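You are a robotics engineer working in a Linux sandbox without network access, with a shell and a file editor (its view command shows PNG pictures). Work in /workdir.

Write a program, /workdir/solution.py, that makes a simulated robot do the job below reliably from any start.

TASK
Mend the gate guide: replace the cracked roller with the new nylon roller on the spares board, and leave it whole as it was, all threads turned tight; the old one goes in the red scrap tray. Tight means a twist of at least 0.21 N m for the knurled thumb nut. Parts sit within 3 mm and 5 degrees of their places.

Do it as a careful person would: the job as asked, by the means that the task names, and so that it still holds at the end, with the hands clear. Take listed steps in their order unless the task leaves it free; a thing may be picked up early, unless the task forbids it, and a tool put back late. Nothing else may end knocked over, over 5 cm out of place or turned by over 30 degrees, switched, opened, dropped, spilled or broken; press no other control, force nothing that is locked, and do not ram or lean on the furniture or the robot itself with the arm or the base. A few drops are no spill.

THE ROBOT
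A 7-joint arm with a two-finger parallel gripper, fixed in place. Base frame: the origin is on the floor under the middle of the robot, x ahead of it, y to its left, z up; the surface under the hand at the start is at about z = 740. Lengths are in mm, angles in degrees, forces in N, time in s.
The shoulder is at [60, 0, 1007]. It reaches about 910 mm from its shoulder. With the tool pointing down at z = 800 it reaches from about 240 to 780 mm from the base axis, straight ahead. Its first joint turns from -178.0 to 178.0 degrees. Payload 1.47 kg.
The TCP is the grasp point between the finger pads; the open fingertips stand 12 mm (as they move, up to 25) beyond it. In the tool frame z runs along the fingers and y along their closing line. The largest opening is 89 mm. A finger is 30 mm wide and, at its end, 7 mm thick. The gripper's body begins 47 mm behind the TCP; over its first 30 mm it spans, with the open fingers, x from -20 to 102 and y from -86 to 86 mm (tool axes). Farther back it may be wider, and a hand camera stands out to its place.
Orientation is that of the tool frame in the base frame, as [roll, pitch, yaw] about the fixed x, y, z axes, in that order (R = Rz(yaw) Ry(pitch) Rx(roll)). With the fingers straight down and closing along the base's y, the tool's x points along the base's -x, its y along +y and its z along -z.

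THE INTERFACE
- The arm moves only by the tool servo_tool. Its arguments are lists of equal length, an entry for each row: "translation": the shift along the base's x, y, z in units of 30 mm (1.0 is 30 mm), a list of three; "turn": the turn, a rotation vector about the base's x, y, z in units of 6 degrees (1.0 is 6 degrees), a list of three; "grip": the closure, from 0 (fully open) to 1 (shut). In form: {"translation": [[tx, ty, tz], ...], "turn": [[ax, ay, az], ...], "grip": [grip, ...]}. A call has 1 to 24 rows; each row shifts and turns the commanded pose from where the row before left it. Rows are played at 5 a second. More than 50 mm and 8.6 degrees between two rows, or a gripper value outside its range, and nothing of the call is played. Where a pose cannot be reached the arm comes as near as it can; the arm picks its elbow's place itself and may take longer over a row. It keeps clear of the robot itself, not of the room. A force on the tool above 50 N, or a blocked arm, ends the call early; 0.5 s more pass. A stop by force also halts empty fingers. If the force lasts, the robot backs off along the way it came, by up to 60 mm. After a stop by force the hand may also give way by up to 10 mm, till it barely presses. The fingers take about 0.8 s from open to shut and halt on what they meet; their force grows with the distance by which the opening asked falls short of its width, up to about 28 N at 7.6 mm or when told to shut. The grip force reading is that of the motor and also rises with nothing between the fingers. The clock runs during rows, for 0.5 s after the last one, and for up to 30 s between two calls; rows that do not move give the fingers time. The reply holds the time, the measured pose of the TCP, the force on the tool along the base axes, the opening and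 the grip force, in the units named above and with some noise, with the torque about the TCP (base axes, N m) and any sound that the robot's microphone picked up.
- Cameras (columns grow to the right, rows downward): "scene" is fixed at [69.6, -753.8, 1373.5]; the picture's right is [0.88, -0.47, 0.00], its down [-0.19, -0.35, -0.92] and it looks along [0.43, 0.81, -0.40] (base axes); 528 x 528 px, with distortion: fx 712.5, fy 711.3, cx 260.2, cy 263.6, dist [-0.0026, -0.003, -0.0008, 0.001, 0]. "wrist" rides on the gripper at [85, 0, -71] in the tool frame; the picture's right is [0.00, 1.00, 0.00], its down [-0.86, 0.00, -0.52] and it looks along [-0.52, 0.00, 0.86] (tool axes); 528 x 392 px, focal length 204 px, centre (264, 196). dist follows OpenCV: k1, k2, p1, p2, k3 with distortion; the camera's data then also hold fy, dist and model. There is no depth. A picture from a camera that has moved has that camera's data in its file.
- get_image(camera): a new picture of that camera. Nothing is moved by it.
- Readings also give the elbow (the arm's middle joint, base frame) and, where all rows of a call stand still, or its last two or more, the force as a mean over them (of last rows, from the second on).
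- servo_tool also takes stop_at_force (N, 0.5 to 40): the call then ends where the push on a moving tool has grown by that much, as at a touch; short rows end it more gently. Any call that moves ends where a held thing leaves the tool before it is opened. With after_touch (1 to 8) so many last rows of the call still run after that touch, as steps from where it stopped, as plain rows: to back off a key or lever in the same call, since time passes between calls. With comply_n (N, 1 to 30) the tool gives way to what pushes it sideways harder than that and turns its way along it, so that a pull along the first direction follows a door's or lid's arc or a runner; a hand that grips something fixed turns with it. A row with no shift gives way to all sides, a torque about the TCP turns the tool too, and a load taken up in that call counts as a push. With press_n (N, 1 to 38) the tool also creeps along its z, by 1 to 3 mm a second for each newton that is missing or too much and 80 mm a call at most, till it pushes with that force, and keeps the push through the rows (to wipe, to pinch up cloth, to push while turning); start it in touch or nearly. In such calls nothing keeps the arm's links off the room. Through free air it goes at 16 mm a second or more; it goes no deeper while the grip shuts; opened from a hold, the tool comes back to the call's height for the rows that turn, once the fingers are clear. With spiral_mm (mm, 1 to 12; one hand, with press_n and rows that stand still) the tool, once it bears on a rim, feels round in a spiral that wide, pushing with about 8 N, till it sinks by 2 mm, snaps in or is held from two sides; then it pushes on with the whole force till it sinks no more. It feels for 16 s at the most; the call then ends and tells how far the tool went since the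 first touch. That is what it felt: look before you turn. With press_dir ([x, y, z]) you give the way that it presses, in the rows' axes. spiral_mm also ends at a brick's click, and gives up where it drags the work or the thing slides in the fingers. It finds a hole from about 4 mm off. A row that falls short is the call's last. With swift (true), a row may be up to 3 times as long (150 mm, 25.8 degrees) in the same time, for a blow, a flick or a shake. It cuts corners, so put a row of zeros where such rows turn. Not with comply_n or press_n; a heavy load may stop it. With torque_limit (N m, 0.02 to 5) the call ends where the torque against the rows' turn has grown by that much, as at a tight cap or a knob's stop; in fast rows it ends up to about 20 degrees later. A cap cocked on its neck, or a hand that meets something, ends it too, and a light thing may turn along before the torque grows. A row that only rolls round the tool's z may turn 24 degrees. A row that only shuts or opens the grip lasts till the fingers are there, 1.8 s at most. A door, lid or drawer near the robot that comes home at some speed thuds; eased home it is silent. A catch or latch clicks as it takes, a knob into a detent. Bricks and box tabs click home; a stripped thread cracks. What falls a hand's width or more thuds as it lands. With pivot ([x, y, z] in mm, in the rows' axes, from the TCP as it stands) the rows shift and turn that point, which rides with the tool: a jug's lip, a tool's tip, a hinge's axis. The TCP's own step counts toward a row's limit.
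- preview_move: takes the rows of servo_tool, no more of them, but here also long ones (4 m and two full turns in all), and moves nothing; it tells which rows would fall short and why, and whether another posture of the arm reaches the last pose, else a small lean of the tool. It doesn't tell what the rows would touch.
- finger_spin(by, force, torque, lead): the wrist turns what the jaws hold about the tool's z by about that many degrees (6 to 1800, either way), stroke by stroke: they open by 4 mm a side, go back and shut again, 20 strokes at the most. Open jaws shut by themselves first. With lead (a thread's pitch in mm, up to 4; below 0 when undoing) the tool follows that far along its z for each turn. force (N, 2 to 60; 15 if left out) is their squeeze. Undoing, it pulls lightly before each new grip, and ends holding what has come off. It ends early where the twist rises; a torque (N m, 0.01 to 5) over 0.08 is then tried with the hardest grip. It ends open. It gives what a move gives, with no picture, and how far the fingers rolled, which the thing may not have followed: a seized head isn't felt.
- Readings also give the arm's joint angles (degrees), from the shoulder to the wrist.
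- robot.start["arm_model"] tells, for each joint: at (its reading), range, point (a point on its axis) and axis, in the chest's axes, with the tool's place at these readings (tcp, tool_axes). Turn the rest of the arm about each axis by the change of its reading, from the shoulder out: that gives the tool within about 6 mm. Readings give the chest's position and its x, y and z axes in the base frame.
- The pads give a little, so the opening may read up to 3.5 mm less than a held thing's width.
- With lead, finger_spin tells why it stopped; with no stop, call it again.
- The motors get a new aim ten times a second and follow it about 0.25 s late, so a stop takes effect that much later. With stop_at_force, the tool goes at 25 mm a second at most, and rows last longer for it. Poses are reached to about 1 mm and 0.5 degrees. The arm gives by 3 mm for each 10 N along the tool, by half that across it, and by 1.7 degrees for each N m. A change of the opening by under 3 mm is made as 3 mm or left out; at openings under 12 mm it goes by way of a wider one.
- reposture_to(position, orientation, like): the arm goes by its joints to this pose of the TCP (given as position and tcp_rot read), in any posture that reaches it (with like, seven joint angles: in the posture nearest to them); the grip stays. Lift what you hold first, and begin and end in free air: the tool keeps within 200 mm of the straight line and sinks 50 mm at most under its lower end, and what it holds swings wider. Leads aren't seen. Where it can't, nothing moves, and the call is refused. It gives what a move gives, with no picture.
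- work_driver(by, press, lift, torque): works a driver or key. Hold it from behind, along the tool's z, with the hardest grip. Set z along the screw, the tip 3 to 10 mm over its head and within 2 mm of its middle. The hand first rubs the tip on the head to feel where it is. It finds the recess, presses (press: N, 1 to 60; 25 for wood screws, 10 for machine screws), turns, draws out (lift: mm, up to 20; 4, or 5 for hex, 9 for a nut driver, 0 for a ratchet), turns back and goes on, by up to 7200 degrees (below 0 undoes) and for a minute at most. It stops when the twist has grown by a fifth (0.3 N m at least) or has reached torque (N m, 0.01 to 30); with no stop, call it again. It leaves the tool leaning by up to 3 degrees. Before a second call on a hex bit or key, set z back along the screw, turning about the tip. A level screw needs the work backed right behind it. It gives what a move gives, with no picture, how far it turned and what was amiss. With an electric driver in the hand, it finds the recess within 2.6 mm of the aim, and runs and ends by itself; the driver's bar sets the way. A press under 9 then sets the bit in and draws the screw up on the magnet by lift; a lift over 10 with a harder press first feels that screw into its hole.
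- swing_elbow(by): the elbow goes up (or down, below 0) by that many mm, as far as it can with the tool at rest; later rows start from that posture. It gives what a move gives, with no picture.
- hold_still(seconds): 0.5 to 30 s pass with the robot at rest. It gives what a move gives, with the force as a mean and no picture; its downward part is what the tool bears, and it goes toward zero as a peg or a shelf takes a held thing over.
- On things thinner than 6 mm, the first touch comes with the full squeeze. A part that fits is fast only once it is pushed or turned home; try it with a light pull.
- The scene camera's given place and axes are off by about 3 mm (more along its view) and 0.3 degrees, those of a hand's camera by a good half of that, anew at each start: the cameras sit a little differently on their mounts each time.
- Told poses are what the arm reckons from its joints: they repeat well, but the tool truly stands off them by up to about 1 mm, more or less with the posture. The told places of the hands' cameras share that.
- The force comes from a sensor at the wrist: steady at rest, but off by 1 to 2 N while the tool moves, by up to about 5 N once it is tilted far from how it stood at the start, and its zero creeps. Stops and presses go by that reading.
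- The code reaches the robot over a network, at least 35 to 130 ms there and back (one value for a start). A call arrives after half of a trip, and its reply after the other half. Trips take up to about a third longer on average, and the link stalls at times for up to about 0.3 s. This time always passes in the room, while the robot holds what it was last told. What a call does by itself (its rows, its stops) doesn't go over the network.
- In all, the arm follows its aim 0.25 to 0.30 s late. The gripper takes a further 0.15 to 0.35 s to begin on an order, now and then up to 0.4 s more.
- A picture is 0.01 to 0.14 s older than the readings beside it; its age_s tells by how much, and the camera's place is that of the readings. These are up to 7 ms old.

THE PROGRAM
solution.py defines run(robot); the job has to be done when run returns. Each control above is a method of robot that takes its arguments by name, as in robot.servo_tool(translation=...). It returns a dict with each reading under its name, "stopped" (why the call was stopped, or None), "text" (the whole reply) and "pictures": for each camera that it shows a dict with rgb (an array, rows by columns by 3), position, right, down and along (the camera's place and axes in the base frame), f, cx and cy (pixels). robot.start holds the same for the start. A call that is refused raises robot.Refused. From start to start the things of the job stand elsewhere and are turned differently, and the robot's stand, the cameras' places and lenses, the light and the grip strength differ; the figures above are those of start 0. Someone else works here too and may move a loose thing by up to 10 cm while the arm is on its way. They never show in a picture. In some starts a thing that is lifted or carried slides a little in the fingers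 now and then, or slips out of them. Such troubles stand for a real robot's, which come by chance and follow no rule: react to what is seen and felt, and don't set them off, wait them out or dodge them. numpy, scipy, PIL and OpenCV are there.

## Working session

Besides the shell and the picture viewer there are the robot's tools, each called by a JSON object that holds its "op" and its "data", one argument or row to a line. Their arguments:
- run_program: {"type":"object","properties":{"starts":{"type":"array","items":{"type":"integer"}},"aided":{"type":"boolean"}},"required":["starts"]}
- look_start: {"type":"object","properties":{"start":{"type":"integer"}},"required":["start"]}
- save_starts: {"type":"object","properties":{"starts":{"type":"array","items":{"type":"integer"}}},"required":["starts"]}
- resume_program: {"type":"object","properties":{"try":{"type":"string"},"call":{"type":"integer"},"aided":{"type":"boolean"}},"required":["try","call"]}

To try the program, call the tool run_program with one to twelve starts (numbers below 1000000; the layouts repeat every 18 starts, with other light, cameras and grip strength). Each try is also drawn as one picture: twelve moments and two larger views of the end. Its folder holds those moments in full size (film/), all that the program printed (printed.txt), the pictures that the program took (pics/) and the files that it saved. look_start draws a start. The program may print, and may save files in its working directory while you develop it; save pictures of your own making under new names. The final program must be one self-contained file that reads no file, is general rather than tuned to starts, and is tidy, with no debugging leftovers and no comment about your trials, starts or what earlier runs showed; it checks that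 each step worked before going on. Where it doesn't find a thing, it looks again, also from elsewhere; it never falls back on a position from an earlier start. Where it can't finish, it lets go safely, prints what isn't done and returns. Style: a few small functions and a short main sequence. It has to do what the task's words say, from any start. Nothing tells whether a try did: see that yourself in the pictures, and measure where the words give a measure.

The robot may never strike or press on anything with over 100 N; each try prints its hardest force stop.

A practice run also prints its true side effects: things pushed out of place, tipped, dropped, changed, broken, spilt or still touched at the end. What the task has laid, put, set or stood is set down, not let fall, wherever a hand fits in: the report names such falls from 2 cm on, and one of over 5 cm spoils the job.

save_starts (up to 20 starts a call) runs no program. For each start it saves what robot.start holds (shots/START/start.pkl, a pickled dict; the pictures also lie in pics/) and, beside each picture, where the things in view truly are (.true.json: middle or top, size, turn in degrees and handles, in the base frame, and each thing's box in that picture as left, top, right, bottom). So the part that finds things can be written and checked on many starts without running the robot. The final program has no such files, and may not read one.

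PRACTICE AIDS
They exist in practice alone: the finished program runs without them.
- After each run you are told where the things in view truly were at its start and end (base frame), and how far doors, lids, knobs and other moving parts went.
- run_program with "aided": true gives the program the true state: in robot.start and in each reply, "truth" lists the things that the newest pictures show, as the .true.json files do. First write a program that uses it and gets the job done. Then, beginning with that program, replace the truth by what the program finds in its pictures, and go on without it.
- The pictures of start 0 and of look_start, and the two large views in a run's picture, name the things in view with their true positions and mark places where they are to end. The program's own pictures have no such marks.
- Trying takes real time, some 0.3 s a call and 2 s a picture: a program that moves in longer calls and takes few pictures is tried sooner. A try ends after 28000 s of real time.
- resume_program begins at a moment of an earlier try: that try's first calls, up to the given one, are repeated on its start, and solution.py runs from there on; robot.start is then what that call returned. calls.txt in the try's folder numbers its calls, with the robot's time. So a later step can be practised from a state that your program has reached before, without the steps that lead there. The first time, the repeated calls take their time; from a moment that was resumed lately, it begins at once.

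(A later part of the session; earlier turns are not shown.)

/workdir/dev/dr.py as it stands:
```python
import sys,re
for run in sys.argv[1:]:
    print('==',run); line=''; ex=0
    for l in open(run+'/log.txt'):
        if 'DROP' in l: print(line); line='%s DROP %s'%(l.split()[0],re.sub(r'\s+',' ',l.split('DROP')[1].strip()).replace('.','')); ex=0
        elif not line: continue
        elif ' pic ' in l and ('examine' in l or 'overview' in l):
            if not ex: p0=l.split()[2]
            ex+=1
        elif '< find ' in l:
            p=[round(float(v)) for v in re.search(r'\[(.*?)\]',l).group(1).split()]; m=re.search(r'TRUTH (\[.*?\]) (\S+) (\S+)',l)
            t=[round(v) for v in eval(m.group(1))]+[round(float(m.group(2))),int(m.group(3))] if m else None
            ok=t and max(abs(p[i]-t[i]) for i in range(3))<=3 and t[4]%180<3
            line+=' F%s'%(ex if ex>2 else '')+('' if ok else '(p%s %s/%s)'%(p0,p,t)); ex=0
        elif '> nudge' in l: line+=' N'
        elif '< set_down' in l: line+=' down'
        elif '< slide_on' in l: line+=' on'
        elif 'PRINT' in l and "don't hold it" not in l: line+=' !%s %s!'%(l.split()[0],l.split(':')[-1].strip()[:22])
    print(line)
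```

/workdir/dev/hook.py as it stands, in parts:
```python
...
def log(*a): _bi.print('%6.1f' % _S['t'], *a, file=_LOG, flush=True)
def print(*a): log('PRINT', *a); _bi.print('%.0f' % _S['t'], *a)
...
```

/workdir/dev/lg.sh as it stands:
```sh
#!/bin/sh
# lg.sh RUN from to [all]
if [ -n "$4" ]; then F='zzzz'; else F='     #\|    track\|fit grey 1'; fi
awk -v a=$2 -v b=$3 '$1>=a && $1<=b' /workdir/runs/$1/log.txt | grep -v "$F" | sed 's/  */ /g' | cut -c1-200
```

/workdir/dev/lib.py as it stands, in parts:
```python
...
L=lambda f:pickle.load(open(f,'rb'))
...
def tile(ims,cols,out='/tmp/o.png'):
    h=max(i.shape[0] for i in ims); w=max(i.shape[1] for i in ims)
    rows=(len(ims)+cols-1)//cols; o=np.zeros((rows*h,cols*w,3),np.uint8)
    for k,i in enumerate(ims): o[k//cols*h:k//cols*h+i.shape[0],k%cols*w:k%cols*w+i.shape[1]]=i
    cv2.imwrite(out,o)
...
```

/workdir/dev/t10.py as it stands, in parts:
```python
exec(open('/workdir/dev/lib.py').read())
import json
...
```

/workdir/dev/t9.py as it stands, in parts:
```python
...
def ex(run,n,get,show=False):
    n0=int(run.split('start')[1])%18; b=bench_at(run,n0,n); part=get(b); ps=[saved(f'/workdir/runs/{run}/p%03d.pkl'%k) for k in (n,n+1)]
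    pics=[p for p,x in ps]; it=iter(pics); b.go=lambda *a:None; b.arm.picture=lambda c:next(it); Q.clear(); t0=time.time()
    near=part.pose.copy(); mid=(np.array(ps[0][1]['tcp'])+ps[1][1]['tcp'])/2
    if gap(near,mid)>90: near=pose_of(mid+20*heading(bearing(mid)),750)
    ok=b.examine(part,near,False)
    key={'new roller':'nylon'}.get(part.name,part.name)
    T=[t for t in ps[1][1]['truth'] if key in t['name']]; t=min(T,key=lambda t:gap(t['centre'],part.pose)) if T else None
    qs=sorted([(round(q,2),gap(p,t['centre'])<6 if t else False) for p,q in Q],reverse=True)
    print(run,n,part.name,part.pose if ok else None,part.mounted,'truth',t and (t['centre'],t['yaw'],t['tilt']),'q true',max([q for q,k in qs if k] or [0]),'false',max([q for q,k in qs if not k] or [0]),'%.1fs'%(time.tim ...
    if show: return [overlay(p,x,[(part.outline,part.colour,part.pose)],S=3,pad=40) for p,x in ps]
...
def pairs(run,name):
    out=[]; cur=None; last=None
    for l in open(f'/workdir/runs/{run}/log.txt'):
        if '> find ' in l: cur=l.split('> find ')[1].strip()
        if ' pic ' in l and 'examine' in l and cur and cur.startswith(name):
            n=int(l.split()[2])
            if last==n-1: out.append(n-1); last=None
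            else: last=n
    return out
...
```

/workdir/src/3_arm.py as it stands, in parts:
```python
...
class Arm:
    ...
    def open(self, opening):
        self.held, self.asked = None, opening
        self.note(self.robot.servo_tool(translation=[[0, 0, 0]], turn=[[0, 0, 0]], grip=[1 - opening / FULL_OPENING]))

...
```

View /tmp/o.png

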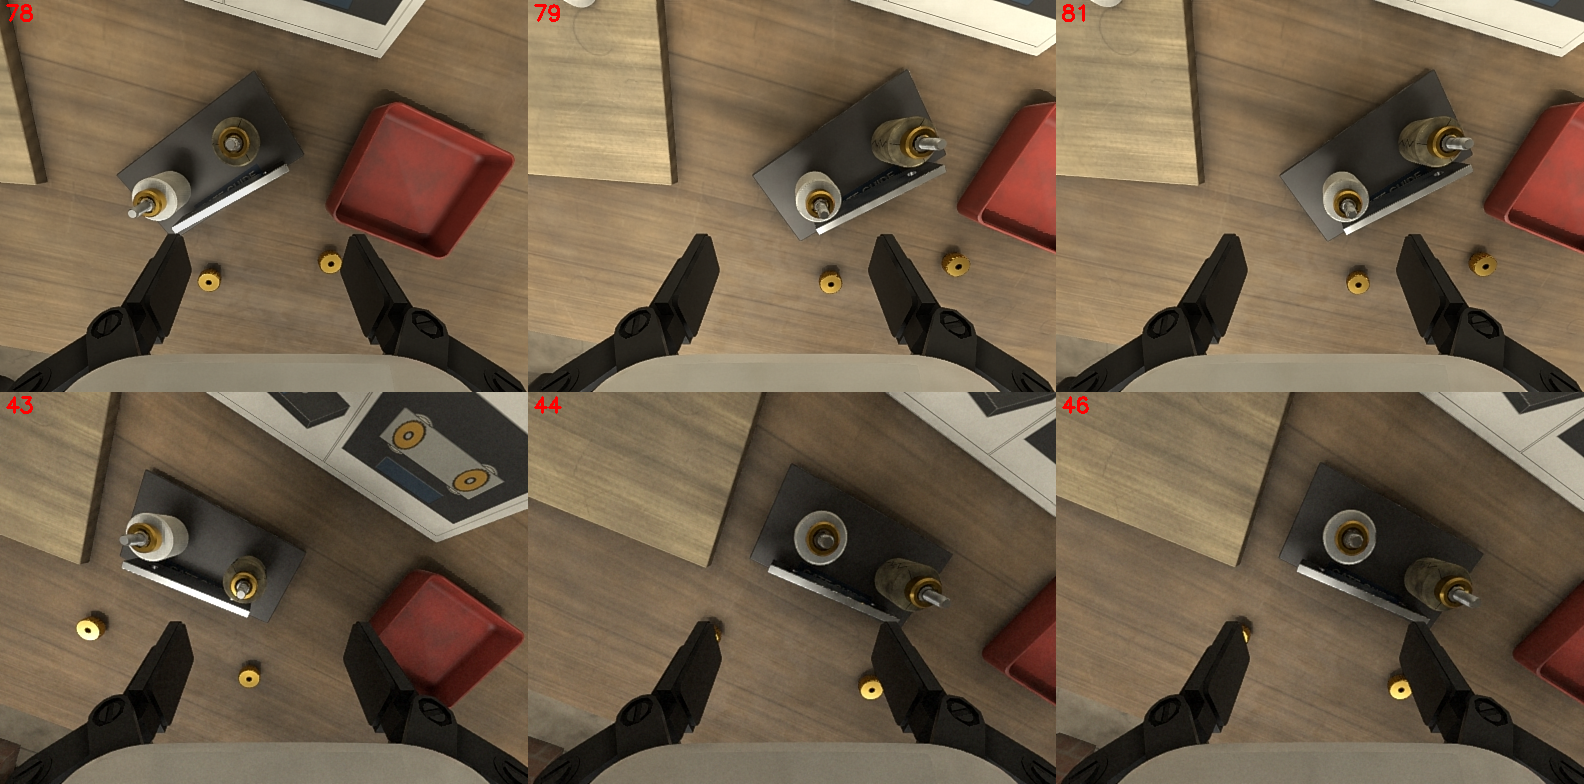

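```bash
cd /workdir && python3 dev/dr.py runs/019_start14 | tail -2; dev/lg.sh 019_start14 1790 1975 all | grep -v "hyp\|track" | grep -A7 "> nudge" | sed 's/F \[/[/; s/Mz.*j \[[^]]*\]//' | cut -c1-130 | head -40; python3 - <<'E'
exec(open('/workdir/dev/lib.py').read())
ims=[]
run='019_start14'
ns=[int(l.split()[2]) for l in open(f'/workdir/runs/{run}/log.txt') if ' pic ' in l and float(l.split()[0])>1795]
print(ns)
for n in (ns[2],ns[3],ns[-1]):
    x=L(f'/workdir/runs/{run}/p%03d.pkl'%n); im=x['rgb'][:,:,::-1].copy(); cv2.putText(im,str(n),(5,20),0,0.7,(0,0,255),2); ims.append(im)
    print([(t['centre'],t['yaw'],t['tilt']) for t in x['truth'] if 'bridge' in t['name'] or 'base' in t['name']])
tile(ims,3)
E
```

```text
1740.7 DROP bridge at [ -6 94 842] F(p133 [494, -314, 753, 152, 5]/[494, -316, 752, 152, 7]) down F
1799.7 DROP bridge at [ 1 0 874] F7(p140 [493, -331, 744, 25, 0]/[493, -333, 750, 25, 157]) N F N F N !1920.2 something is in the fi! F N !1931.8 there is no room to ta! F N !1944.4 there is no room to ta! F N !1959.3 there is no room to ta! !1970.5 1970.5 PRINT END False!
1832.5 > nudge bridge[ 493.1 -330.71 744. 25.26 0. ]
1847.0 #932 servo_ 16 [574.5, -292.2, 840.4] [180.0, 0.3, -154.7] [-0.3, 0.2, -0.7]  
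1847.9 #933 servo_ 2 [572.5, -292.7, 840.6] [180.0, 0.3, -154.6] [-0.3, 0.3, -0.9]  
1848.9 #934 servo_ 2 [574.1, -292.5, 840.2] [-179.9, -0.4, -154.6] [-0.1, 0.4, -0.7]  
1849.9 #935 servo_ 2 [573.9, -292.7, 840.4] [-180.0, 0.3, -155.1] [-0.2, -0.1, -0.8]  
1853.5 #936 servo_ 15 5 [573.6, -292.6, 766.7] [180.0, -0.2, -154.9] [-0.7, 0.0, -0.8]  
1855.5 #937 servo_ 24 6 [552.5, -301.6, 768.3] [-179.3, -0.1, -154.4] [-2.2, 2.4, 1.5]  stopped in row 7: the force on the tool ch
1856.3 #938 servo_ 1 [558.3, -299.9, 769.2] [179.7, -0.1, -154.4] [-2.4, 2.9, 3.0]  
--
1866.8 > nudge bridge[ 474.45 -338.41 744. 25.71 0. ]
1882.7 #946 servo_ 16 [555.4, -299.9, 860.6] [179.9, 0.2, -154.5] [-0.2, 0.0, -0.7]  
1883.7 #947 servo_ 2 [554.6, -299.5, 860.6] [179.9, 0.2, -154.4] [-0.4, -0.1, -0.8]  
1888.1 #948 servo_ 19 5 [555.6, -299.5, 767.4] [-179.4, -0.1, -153.9] [-1.1, 1.3, 2.4]  
1889.6 #949 servo_ 24 6 [544.8, -302.5, 766.8] [-179.8, -0.1, -153.5] [-1.1, 2.6, 1.8]  stopped in row 5: the force on the tool ch
1890.4 #950 servo_ 1 [548.4, -300.9, 765.6] [179.9, -0.2, -154.2] [-4.8, 4.9, 2.7]  
1890.4 < nudge bridge[ 464.61 -341.11 744. 25.71 0. ] = None TRUTH [467.0, -344.0, 744.0] 26.0 180 cpu 4.1
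1890.4 > find bridge[ 464.61 -341.11 744. 25.71 0. ]
--
1901.0 > nudge bridge[ 466.28 -342.21 744. 25.92 0. ]
1913.6 #958 servo_ 16 [545.7, -303.1, 860.7] [-179.7, 0.1, -154.2] [-0.1, -0.3, -0.5]  
1914.5 #959 servo_ 2 [545.7, -303.2, 860.6] [179.9, -0.3, -154.1] [-0.2, -0.2, -0.7]  
1915.5 #960 servo_ 2 [546.5, -303.5, 860.7] [179.6, 0.1, -154.2] [-0.3, -0.1, -0.8]  
1920.2 #961 servo_ 19 5 [547.0, -303.7, 769.1] [-179.8, 0.0, -153.8] [-0.2, -0.2, -0.8]  stopped in row 19: the force on the tool 
1920.2 PRINT on bridge: something is in the fingers' way
1921.5 #962 servo_ 1 [546.8, -303.8, 769.3] [-179.7, 0.0, -153.8] [-0.5, -0.1, -0.2]  
1921.5 > put_on bridge[ 466.28 -342.21 744. 25.92 0. ]
--
1931.8 > nudge bridge[ 465.95 -342.44 744. 25.74 0. ]
1931.8 PRINT on bridge: there is no room to take hold of it
1931.8 > put_on bridge[ 465.95 -342.44 744. 25.74 0. ]
1931.8 > find bridge[ 465.95 -342.44 744. 25.74 0. ]
1939.9 #970 servo_ 8 [399.2, -365.0, 863.7] [-179.8, -15.0, -40.3] [0.0, 0.1, -1.1]  
1941.0 pic 153 examine call 972
1943.3 #973 servo_ 7 [475.5, -273.2, 863.9] [-179.9, -15.0, -39.9] [-0.4, -0.2, -1.3]  
1944.4 pic 154 examine call 975
--
1944.4 > nudge bridge[ 466.15 -342.48 744. 25.79 0. ]
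1944.4 PRINT on bridge: there is no room to take hold of it
1944.4 > put_on bridge[ 466.15 -342.48 744. 25.79 0. ]
1944.4 > find bridge[ 466.15 -342.48 744. 25.79 0. ]
[140, 141, 142, 143, 144, 145, 146, 147, 148, 149, 150, 151, 152, 153, 154, 155, 156]
[([534.0, -386.0, 789.0], -155.0, 0), ([493.0, -333.0, 750.0], 25.0, 157)]
[([534.0, -386.0, 789.0], -155.0, 0), ([493.0, -333.0, 750.0], 25.0, 157)]
[([535.0, -387.0, 789.0], -155.0, 0), ([467.0, -344.0, 744.0], 26.0, 180)]
```

View /tmp/o.png

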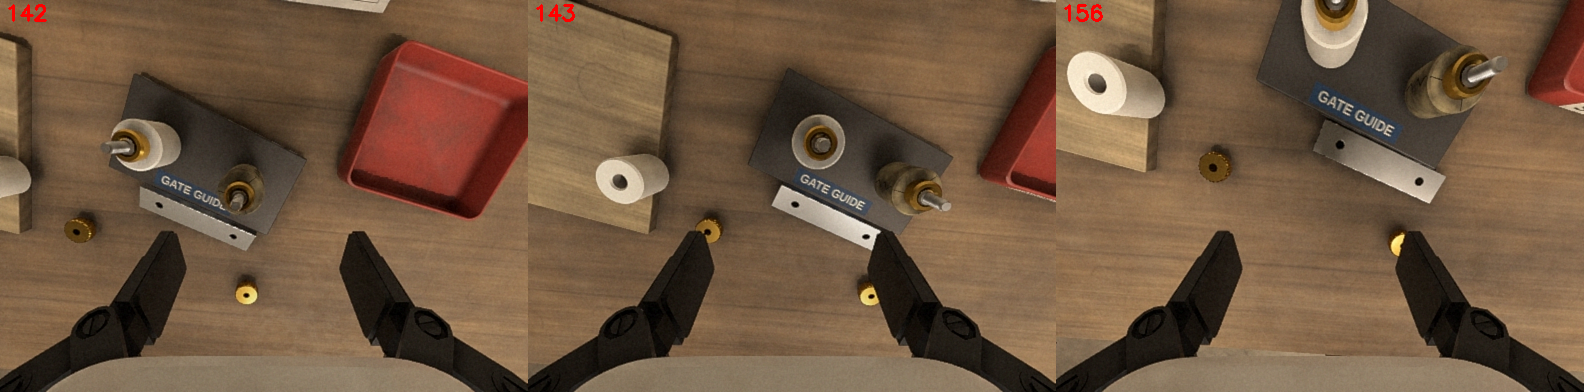

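```bash
cd /workdir; wc -l src/*; cat src/1_head.py src/2_vision.py
```

```text
  165 src/1_head.py
  248 src/2_vision.py
  111 src/3_arm.py
  286 src/4_bench.py
  326 src/5_job.py
 1136 total
"""Mend the gate guide: swap its cracked roller for the new one and screw it together again.

Everything is found with the wrist camera, by fitting the outlines of simple solids to its
pictures. Lengths are in mm, angles in degrees. The pose of a thing or of the hand is the array
[x, y, z, yaw, tilt]: yaw is a heading, and tilt leans the thing's axis (or the fingers) that way.
"""
import itertools
import math

import cv2
import numpy as np
from scipy import ndimage
from scipy.optimize import least_squares
from scipy.spatial.transform import Rotation

TABLE = 740.0
STUD_TIP = TABLE + 98
NUT_RISE = 7.0                         # from a tight nut up to one that rests on the first thread
PITCH = 1.25
TIGHT = 0.3                            # N m, with a margin over the 0.21 asked for
CLOSE_LOOK = TABLE + 155               # TCP height for pictures of the guide
SURVEY = TABLE + 330                   # TCP height at which the hand clears the placard
SHOULDER = np.array([60.0, 0.0, 1007.0])
CAMERA = np.array([85.0, 0.0, -71.0])  # in the tool frame
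FULL_OPENING = 89.0
LEAN_BACK, LEAN_OUT = -28, 62          # as far as the hand can lean when it is down at the table
TRIES = 5
UP = np.array([0.0, 0.0, 1.0])
X, Y, Z, YAW, TILT = range(5)


class Mishap(Exception):
    """A step didn't work, and is worth another try."""


# ---------------------------------------------------------------- geometry

def wrap(angle, period=360):
    return (angle + period / 2) % period - period / 2


def heading(yaw):
    return np.array([math.cos(math.radians(yaw)), math.sin(math.radians(yaw)), 0.0])


def bearing(point):
    return math.degrees(math.atan2(point[Y] - SHOULDER[Y], point[X] - SHOULDER[X]))


def gap(a, b):
    """Level distance between two points or poses."""
    return math.hypot(a[X] - b[X], a[Y] - b[Y])


def pose_of(point, z, yaw=0.0, tilt=0.0):
    return np.array([point[X], point[Y], z, yaw, tilt], float)


def shifted(pose, shift):
    return pose + np.r_[shift, 0.0, 0.0]


def thing_axes(pose):
    return Rotation.from_euler("ZY", pose[3:], degrees=True).as_matrix()


def tool_axes(pose):
    return thing_axes(pose * [1, 1, 1, 1, -1]) * [1, -1, -1]


def placed(points, pose):
    return points @ thing_axes(pose).T + pose[:3]


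def hand_pose(point, offset, yaw, lean=0.0):
    """The hand's pose that brings a place in the tool frame to a point."""
    pose = pose_of(point, point[Z], bearing(point) + wrap(yaw - bearing(point)), lean)
    return shifted(pose, -tool_axes(pose) @ offset)


def corners(low, high):
    return np.array(list(itertools.product(*zip(low, high))), float)


def block(*size, step=1000):
    """Points all through a block."""
    return np.array(list(itertools.product(*(np.linspace(-s / 2, s / 2, math.ceil(s / step) + 1) for s in size))))


def cylinder(diameter, height, step=1000):
    """Rings of points round a cylinder."""
    return np.array([heading(a) * diameter / 2 + z for a in range(0, 360, 12) for z in block(0, 0, height, step=step)])


def grid(middle, half, z, step=4):
    """A level square of points, rows along x."""
    x, y = np.mgrid[-half:half + 1:step, -half:half + 1:step]
    return np.dstack([x + middle[X], y + middle[Y], np.full(x.shape, z)])


def fingertip(opening):
    """How far the fingertips stand beyond the TCP: the fingers swing on 55 mm links."""
    return math.sqrt(55 ** 2 - (opening / 2 - 9) ** 2) - 30


def hand_boxes(opening):
    """Boxes (low, high) in the tool frame: fingers and knuckles, then body, camera and wrist."""
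    y, tip = opening / 2, fingertip(opening)
    right = [((-15, y, -10), (15, y + 9, tip)), ((-18, y - 3, -47), (18, y + 26, -10))]
    left = [((lo[X], -hi[Y], lo[Z]), (hi[X], -lo[Y], hi[Z])) for lo, hi in right]
    return np.array(right + left + [((-24, -y - 42, -80), (30, y + 42, -47)), ((30, -24, -130), (103, 24, -47)),
                                    ((-56, -58, -215), (56, 58, -80)), ((-118, -70, -290), (56, 70, -215))], float)


def over_table(pose, boxes):
    """The TCP height at which the boxes would touch the table."""
    rise = tool_axes(pose)[Z]
    return TABLE - (boxes * rise).min(axis=1).sum(axis=1).min()


def over_things(pose, boxes, points, margin):
    """The TCP height down to which the boxes, coming from above, keep a margin from the points."""
    axes = tool_axes(pose)
    local = (points - [pose[X], pose[Y], 0]) @ axes
    ends = (local[:, None, None] - (boxes + [[-margin], [margin]])) / (axes[Z] + 1e-9)
    top, bottom = ends.max(axis=2).min(axis=2), ends.min(axis=2).max(axis=2)
    return top[top > bottom].max(initial=TABLE)


def reachable(pose):
    """Whether the wrist, 247 behind the TCP and 76 to the shoulder's side, has room and reach."""
    along = tool_axes(pose)[:, Z]
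    flange = pose[:3] - 247 * along - SHOULDER
    axial = flange @ along
    radial = np.linalg.norm(flange - axial * along)
    return (math.hypot(axial, radial - 76) < 640 and gap(flange, (0, 0)) > 230
            and abs(pose[YAW] - bearing(pose)) < 155)


class Thing:
    """A block (length, width, height) or a cylinder (diameter, height), with its pose once known."""

    def __init__(self, name, colour, size, outline=None, seat=None, collar=0.0, finger_room=1.5):
        self.name, self.colour, self.round = name, colour, len(size) == 2
        self.length, self.width, self.height = size[0], size[-2], size[-1]
        solid = cylinder if self.round else block
        self.body = solid(*size, step=8)
        self.outline = solid(*size) if outline is None else outline     # what shows, inside the chamfers
        self.seat = seat                                # its middle, along the guide and over the table
        self.collar = collar                            # how far it reaches below the body
        self.foot = self.height / 2 + collar
        self.sag = self.height / 3                      # how far it may slide down in the fingers
        self.finger_room = finger_room                  # the fingers stay so far above its foot
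        self.mounted, self.pose = False, None
        self.mirage = 0.0                               # how far above its seat it shows when it is on it

    def covers(self, point, margin=0.0):
        """Whether a point lies over or under this block."""
        along, across, _ = np.abs((point[:3] - self.pose[:3]) @ thing_axes(self.pose))
        return along < self.length / 2 - margin and across < self.width / 2 - margin

    def depth(self, pose):
        """How far its lowest point lies below its middle."""
        cos, sin = heading(pose[TILT])[:2]
        return max(self.height / 2 * abs(cos) + self.length / 2 * abs(sin), self.foot * cos)


# ---------------------------------------------------------------- pictures

def ramp(values, zero, one):
    return np.clip((values - zero) / (one - zero), 0, 1)


def blur(image, sigma):
    return cv2.GaussianBlur(image, (0, 0), sigma)


def sample(image, pixels):
    return ndimage.map_coordinates(image, [pixels[..., 1], pixels[..., 0]], order=1)


def table_colour(rgb):
    """The shares of red, green and blue in the table, which is the warmest large area short of red."""
    colours = blur(rgb, 2).reshape(-1, 3)
    colours = colours[colours.mean(axis=1) > 40]
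    colours /= colours.mean(axis=1, keepdims=True)
    colours = colours[colours[:, 1] > 0.9]
    warmth = colours @ (1, 0, -1)
    colour = np.median(colours[warmth >= np.percentile(warmth, 80)], axis=0)
    for _ in range(3):
        colour = np.median(colours[np.abs(colours - colour).max(axis=1) < 0.05], axis=0)
    return colour


class Camera:
    """What is learnt about the wrist camera."""

    def __init__(self):
        self.mount = np.zeros(6)        # shift (mm) and turn (degrees) in its own axes
        self.wood = None                # the table's colour; while None, the next picture gives it


class Picture:
    """A wrist picture, with its colours taken relative to the table's."""

    def __init__(self, camera, data, opening):
        self.camera = camera
        self.place = np.array(data["position"], float)
        self.axes = np.column_stack([data["right"], data["down"], data["along"]])
        self.focal = np.array([data["f"], data.get("fy", data["f"])])
        self.centre = np.array([data["cx"], data["cy"]], float)
        rgb = data["rgb"].astype(np.float32)
        if data.get("dist") is not None:
            matrix = np.array([[self.focal[0], 0, data["cx"]], [0, self.focal[1], data["cy"]], [0, 0, 1]])
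            rgb = cv2.undistort(rgb, matrix, np.array(data["dist"], float))
        self.visible = np.ones(rgb.shape[:2], np.float32)
        self.visible[int(self.centre[1] + 0.5 * self.focal[1]):] = 0
        from_tool = self.axes @ [[0, 1, 0], [-0.856, 0, -0.518], [-0.518, 0, 0.856]]
        for low, high in hand_boxes(opening)[:4]:
            self.hide((corners(low, high) - CAMERA) @ from_tool.T + self.place)
        if camera.wood is None:
            camera.wood = table_colour(rgb)
        self.read_colours(rgb / camera.wood)

    def read_colours(self, rgb):
        """Soft masks for each colour, and edge images that are free of wood grain and shadows."""
        red, green, blue = cv2.split(blur(rgb, 0.7))
        light = (red + green + blue) / 3
        warm, olive, yellow = (blur(channel, 0.8) / (blur(light, 0.8) + 5) for channel in
                               (red - blue, 2 * green - red - blue, green - blue))
        wood = (np.abs(blur(warm, 2)) < 0.12) & (np.abs(blur(olive, 3)) < 0.04) & (self.visible > 0)
        level = np.median(light[wood]) if wood.sum() > 2000 else np.median(light)
        grey, brass = ramp(warm, -0.12, -0.22), ramp(yellow, 0.2, 0.35) * ramp(olive, -0.05, 0.1)
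        glare = ramp(light, 185, 215) * cv2.dilate(blur(brass, 1), np.ones((17, 17)))
        self.masks = {"wood": wood.astype(np.float32), "grey": grey, "brass": np.maximum(brass, glare),
                      "white": grey * ramp(light / level, 1.0, 1.3), "red": ramp(olive, -0.2, -0.4),
                      "olive": ramp(blur(olive, 1), 0.04, 0.1) * (1 - brass)}
        scale = 0.5 * (level + light)
        self.edges = {"grey": (blue - red) / level, "white": (blue - red) / level,
                      "brass": np.maximum(0.5 * (green - blue) / scale, 0.2 * ramp(light / level, 1.4, 2.6)),
                      "red": 0.5 * (red - green) / scale, "olive": 2 * blur(olive, 0.8)}
        shade = np.log(rgb.mean(axis=2, dtype=float) + 10)
        self.details = [blur(shade, size) - blur(shade, 4 * size) for size in (2.5, 1)]

    def project(self, points, mount=None):
        mount = self.camera.mount if mount is None else mount
        turn = Rotation.from_rotvec(mount[3:], degrees=True).as_matrix()
        local = ((points - self.place) @ self.axes - mount[:3]) @ turn
        return local[..., :2] / np.maximum(local[..., 2:], 1.0) * self.focal + self.centre

    def hide(self, points):
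        """Leaves out what these points cover, with a rim round it."""
        hull = cv2.convexHull(self.project(points).clip(-5000, 5000).astype(np.int32))
        cv2.fillConvexPoly(self.visible, hull, 0)
        cv2.polylines(self.visible, [hull], True, 0, 8)

    def seen(self, colour, points):
        """How much each of these points shows the colour; 0 where it can't be seen."""
        return sample(self.masks[colour] * self.visible, self.project(points))

    def cover(self, thing, pose):
        """How much of a thing at this pose shows its colour."""
        return self.seen(thing.colour, placed(thing.outline * 0.7, pose)).mean()

    def trace(self, solid, colour, pose, reach):
        """Points on a convex solid's outline, their outward normals in the picture, the pixels of
        the edges found within reach of them, and how far off these are (NaN where there is none)."""
        pixels = self.project(placed(solid, pose))
        hull = cv2.convexHull(pixels.astype(np.float32), returnPoints=False).ravel()
        hull = np.r_[hull, hull[0]]
        sides = np.diff(pixels[hull], axis=0)
        ends = np.r_[0, np.cumsum(np.linalg.norm(sides, axis=1))]
        steps = np.arange(0.5, ends[-1], max(2.0, ends[-1] / 250))
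        points = np.column_stack([np.interp(steps, ends, solid[hull, k]) for k in range(3)])
        normals = sides[np.searchsorted(ends, steps) - 1][:, ::-1] * [1, -1]
        normals /= np.linalg.norm(normals, axis=1, keepdims=True)
        at = self.project(placed(points, pose))
        offsets = np.arange(-reach - 1.5, reach + 1.6, 0.5)
        lines = at[:, None] + normals[:, None] * offsets[:, None]
        clear = sample(self.visible, lines).min(axis=1) > 0.9
        along = normals[:, None, ::-1] * [1, -1]
        profile = sum(sample(self.edges[colour], lines + k * along) for k in (-1, 0, 1)) / 3
        drop, offsets = profile[:, :-4] - profile[:, 4:], offsets[2:-2]
        best = np.argmax(drop[:, 1:-1], axis=1) + 1
        before, peak, after = (drop[np.arange(len(drop)), best + k] for k in (-1, 0, 1))
        off = offsets[best] + 0.25 * (after - before) / np.maximum(2 * peak - before - after, 1e-6)
        off[(peak < 0.035) | (peak < np.maximum(before, after))] = np.nan
        return points[clear], normals[clear], (at + normals * off[:, None])[clear], off[clear]


def fit(pictures, solids, pose, free, reaches=(8, 4, 2, 2), calibrate=False):
    """Moves the free entries of a pose (and, to calibrate, the camera's mount) till the outlines of
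    the solids (points, colour) lie on edges. Gives the pose and the share of the outline that does."""
    camera, pose, free = pictures[0].camera, np.array(pose, float), list(free)
    likely = np.array([1.7, 1.7, 3.0, 0.2, 0.2, 0.2])

    def trace(reach):
        return [(picture, *picture.trace(*solid, pose, reach)) for picture in pictures for solid in solids]

    def misses(values, traces):
        trial = pose.copy()
        trial[free] = values[:len(free)]
        mount = values[len(free):] if calibrate else None
        rows = [np.nan_to_num(((picture.project(placed(points, trial), mount) - edges) * normals).sum(axis=1))
                for picture, points, normals, edges, _ in traces]
        if not calibrate:                               # glare swells an outline all round
            rows = [row - 0.8 * row.sum() / max(len(row), 1) for row in rows]
        rows.append(0.02 * (trial - pose))
        return np.concatenate(rows + ([np.tile(0.15 * mount / likely, 20)] if calibrate else []))

    for reach in reaches:
        values = least_squares(misses, np.r_[pose[free], camera.mount if calibrate else []], args=(trace(reach),),
                               loss="cauchy", f_scale=reach / 4, max_nfev=8).x
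        pose[free] = values[:len(free)]
        if calibrate:
            camera.mount = values[len(free):]
    off = np.concatenate([traced[-1] for traced in trace(3)])
    return pose, np.nan_to_num(np.exp(-0.5 * off ** 2)).sum() / max(len(off), 20 * len(pictures))


def fit_thing(pictures, thing, pose, free, reaches=(8, 4, 2, 2)):
    return fit(pictures, [(thing.outline, thing.colour)], pose, free, reaches)


def track(picture, points, details, pose):
    """Shifts and turns a level pose till its points show the details that they showed before.
    Gives the pose and how alike they then are."""
    def seen(values, image):
        return sample(image, picture.project(placed(points, pose_of(values, pose[Z], values[2]))))

    values = pose[[X, Y, YAW]]
    for image, detail in zip(picture.details, details):
        values = least_squares(lambda step: seen(values + step, image) - detail, np.zeros(3),
                               loss="cauchy", f_scale=0.05, max_nfev=12).x + values
    return pose_of(values, pose[Z], values[2]), np.corrcoef(seen(values, image), detail)[0, 1]


def patches(pictures, thing, middle, half, heights, least, lone=1.0):
    """Poses, best first, at which all the pictures show a patch of the thing's colour and size.
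    The same colour round about counts against a patch, with the weight lone."""
    x, y, _ = grid((0, 0), 4 * int(thing.length / 8 + 7), 0).transpose(2, 0, 1)
    guesses, scores = list(itertools.product(heights, [0] if thing.round else range(0, 180, 6))), []
    for height, group in itertools.groupby(guesses, key=lambda guess: guess[0]):
        points = grid(middle, half, height)
        colour = np.min([picture.seen(thing.colour, points) for picture in pictures], axis=0)
        for u, v, _ in (heading(yaw) for _, yaw in group):
            out = (np.hypot(x, y) - thing.width / 2 if thing.round else
                   np.maximum(np.abs(x * u + y * v) - thing.length / 2, np.abs(y * u - x * v) - thing.width / 2))
            inside, around = out < 0, (out > min(thing.width / 5, 10)) & (out < 24)
            scores.append(cv2.filter2D(colour, -1, inside / inside.sum() - lone * around / around.sum()))
    score, which, found = np.max(scores, axis=0), np.argmax(scores, axis=0), []
    while score.max() > least and len(found) < 12:
        cell = np.unravel_index(score.argmax(), score.shape)
        found.append(pose_of(points[cell], *guesses[which[cell]]))
        score[np.linalg.norm(points - points[cell], axis=2) < max(30, thing.length / 2)] = 0
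    return found


def bars(pictures, thing, middle, half, heights):
    """Level poses, best first, at which the pictures show edges on all four sides of a block."""
    level, cells, found = grid((0, 0), half, thing.height / 2), (thing.length // 4, thing.width // 4), []
    for height, yaw in itertools.product(heights, range(0, 180, 5)):
        points, score = placed(level, pose_of(middle, height, yaw)), 0
        for picture in pictures:
            pixels = picture.project(points)
            image, visible = sample(picture.edges[thing.colour], pixels), sample(picture.visible, pixels)
            for axis, way in itertools.product((0, 1), (1, -1)):
                drop = visible * ramp(np.roll(image, way, axis) - np.roll(image, -way, axis), 0.02, 0.08)
                score += np.roll(ndimage.uniform_filter1d(drop, cells[1 - axis], 1 - axis), -way * cells[axis] // 2, axis)
        found.append((score.max(), pose_of(points.reshape(-1, 3)[score.argmax()], height, yaw)))
    return [pose for _, pose in sorted(found, key=lambda entry: -entry[0])]


def recognise(pictures, part, guesses):
    """The pose near one of the guesses, standing or fallen, that fits the pictures; or None."""
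    turns = [(0, 0)] + [(yaw, 90) for yaw in range(0, 180, 30) if part.round]
    turns += [(yaw, 45) for yaw in range(0, 360, 45) if part.collar]    # resting on collar and rim
    best, best_quality = None, 0.45 if part.round else 0.56
    starts = ((0, ()), (0, (Z,)), (part.height / 2, ()))            # a guess may be the lit top alone
    for guess in guesses:
        for (yaw, tilt), (lower, height) in itertools.product(turns, starts):
            free = (X, Y) if part.round and not tilt else (X, Y, YAW)
            pose = pose_of(guess, guess[Z] - part.foot - lower, guess[YAW] + yaw, tilt)
            pose, _ = fit_thing(pictures, part, shifted(pose, part.depth(pose) * UP), free + height, (7, 4))
            pose, quality = fit_thing(pictures, part, pose, (*free, Z) if part.round else range(5), (3, 3, 2))
            quality -= 0.05 * bool(tilt)
            if quality > best_quality and placed(part.outline, pose)[:, Z].min() > TABLE - 3:
                best, best_quality = pose, quality
        if best_quality > 0.78:
            break
    if best is not None and part.collar and best[TILT] == 90:
        collar = cylinder(8, 0) - (part.foot - 2) * UP
        return max(best, best * [1, 1, 1, 1, -1],
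                   key=lambda pose: sum(picture.seen(part.colour, placed(collar, pose)).sum() for picture in pictures))
    return best


def find_placard(picture, guide):
    """The middle and the turn of the leaning placard, from its lower edge behind the guide; or None."""
    points = grid(guide, 600, TABLE)
    white = (picture.seen("white", points) > 0.5) & ((points - guide[:3]) @ heading(bearing(guide)) > -40)
    white = ndimage.binary_opening(ndimage.binary_fill_holes(white), iterations=8)
    if not white.any():
        return None
    labels = ndimage.label(white)[0]
    nearest = labels[white][np.linalg.norm(points[white] - guide[:3], axis=1).argmin()]
    hull = cv2.approxPolyDP(cv2.convexHull(points[labels == nearest][:, :2].astype(np.float32)), 6, True)[:, 0]
    sides = [(a, b) for a, b in zip(hull, np.roll(hull, -1, axis=0)) if gap(a, b) > 200]
    if not sides:
        return None
    a, b = min(sides, key=lambda side: gap(sum(side) / 2, guide))
    yaw = math.degrees(math.atan2(*(b - a)[::-1])) + 90
    return shifted(pose_of((a + b) / 2, TABLE + 132, yaw, 27), 67 * heading(yaw))
```

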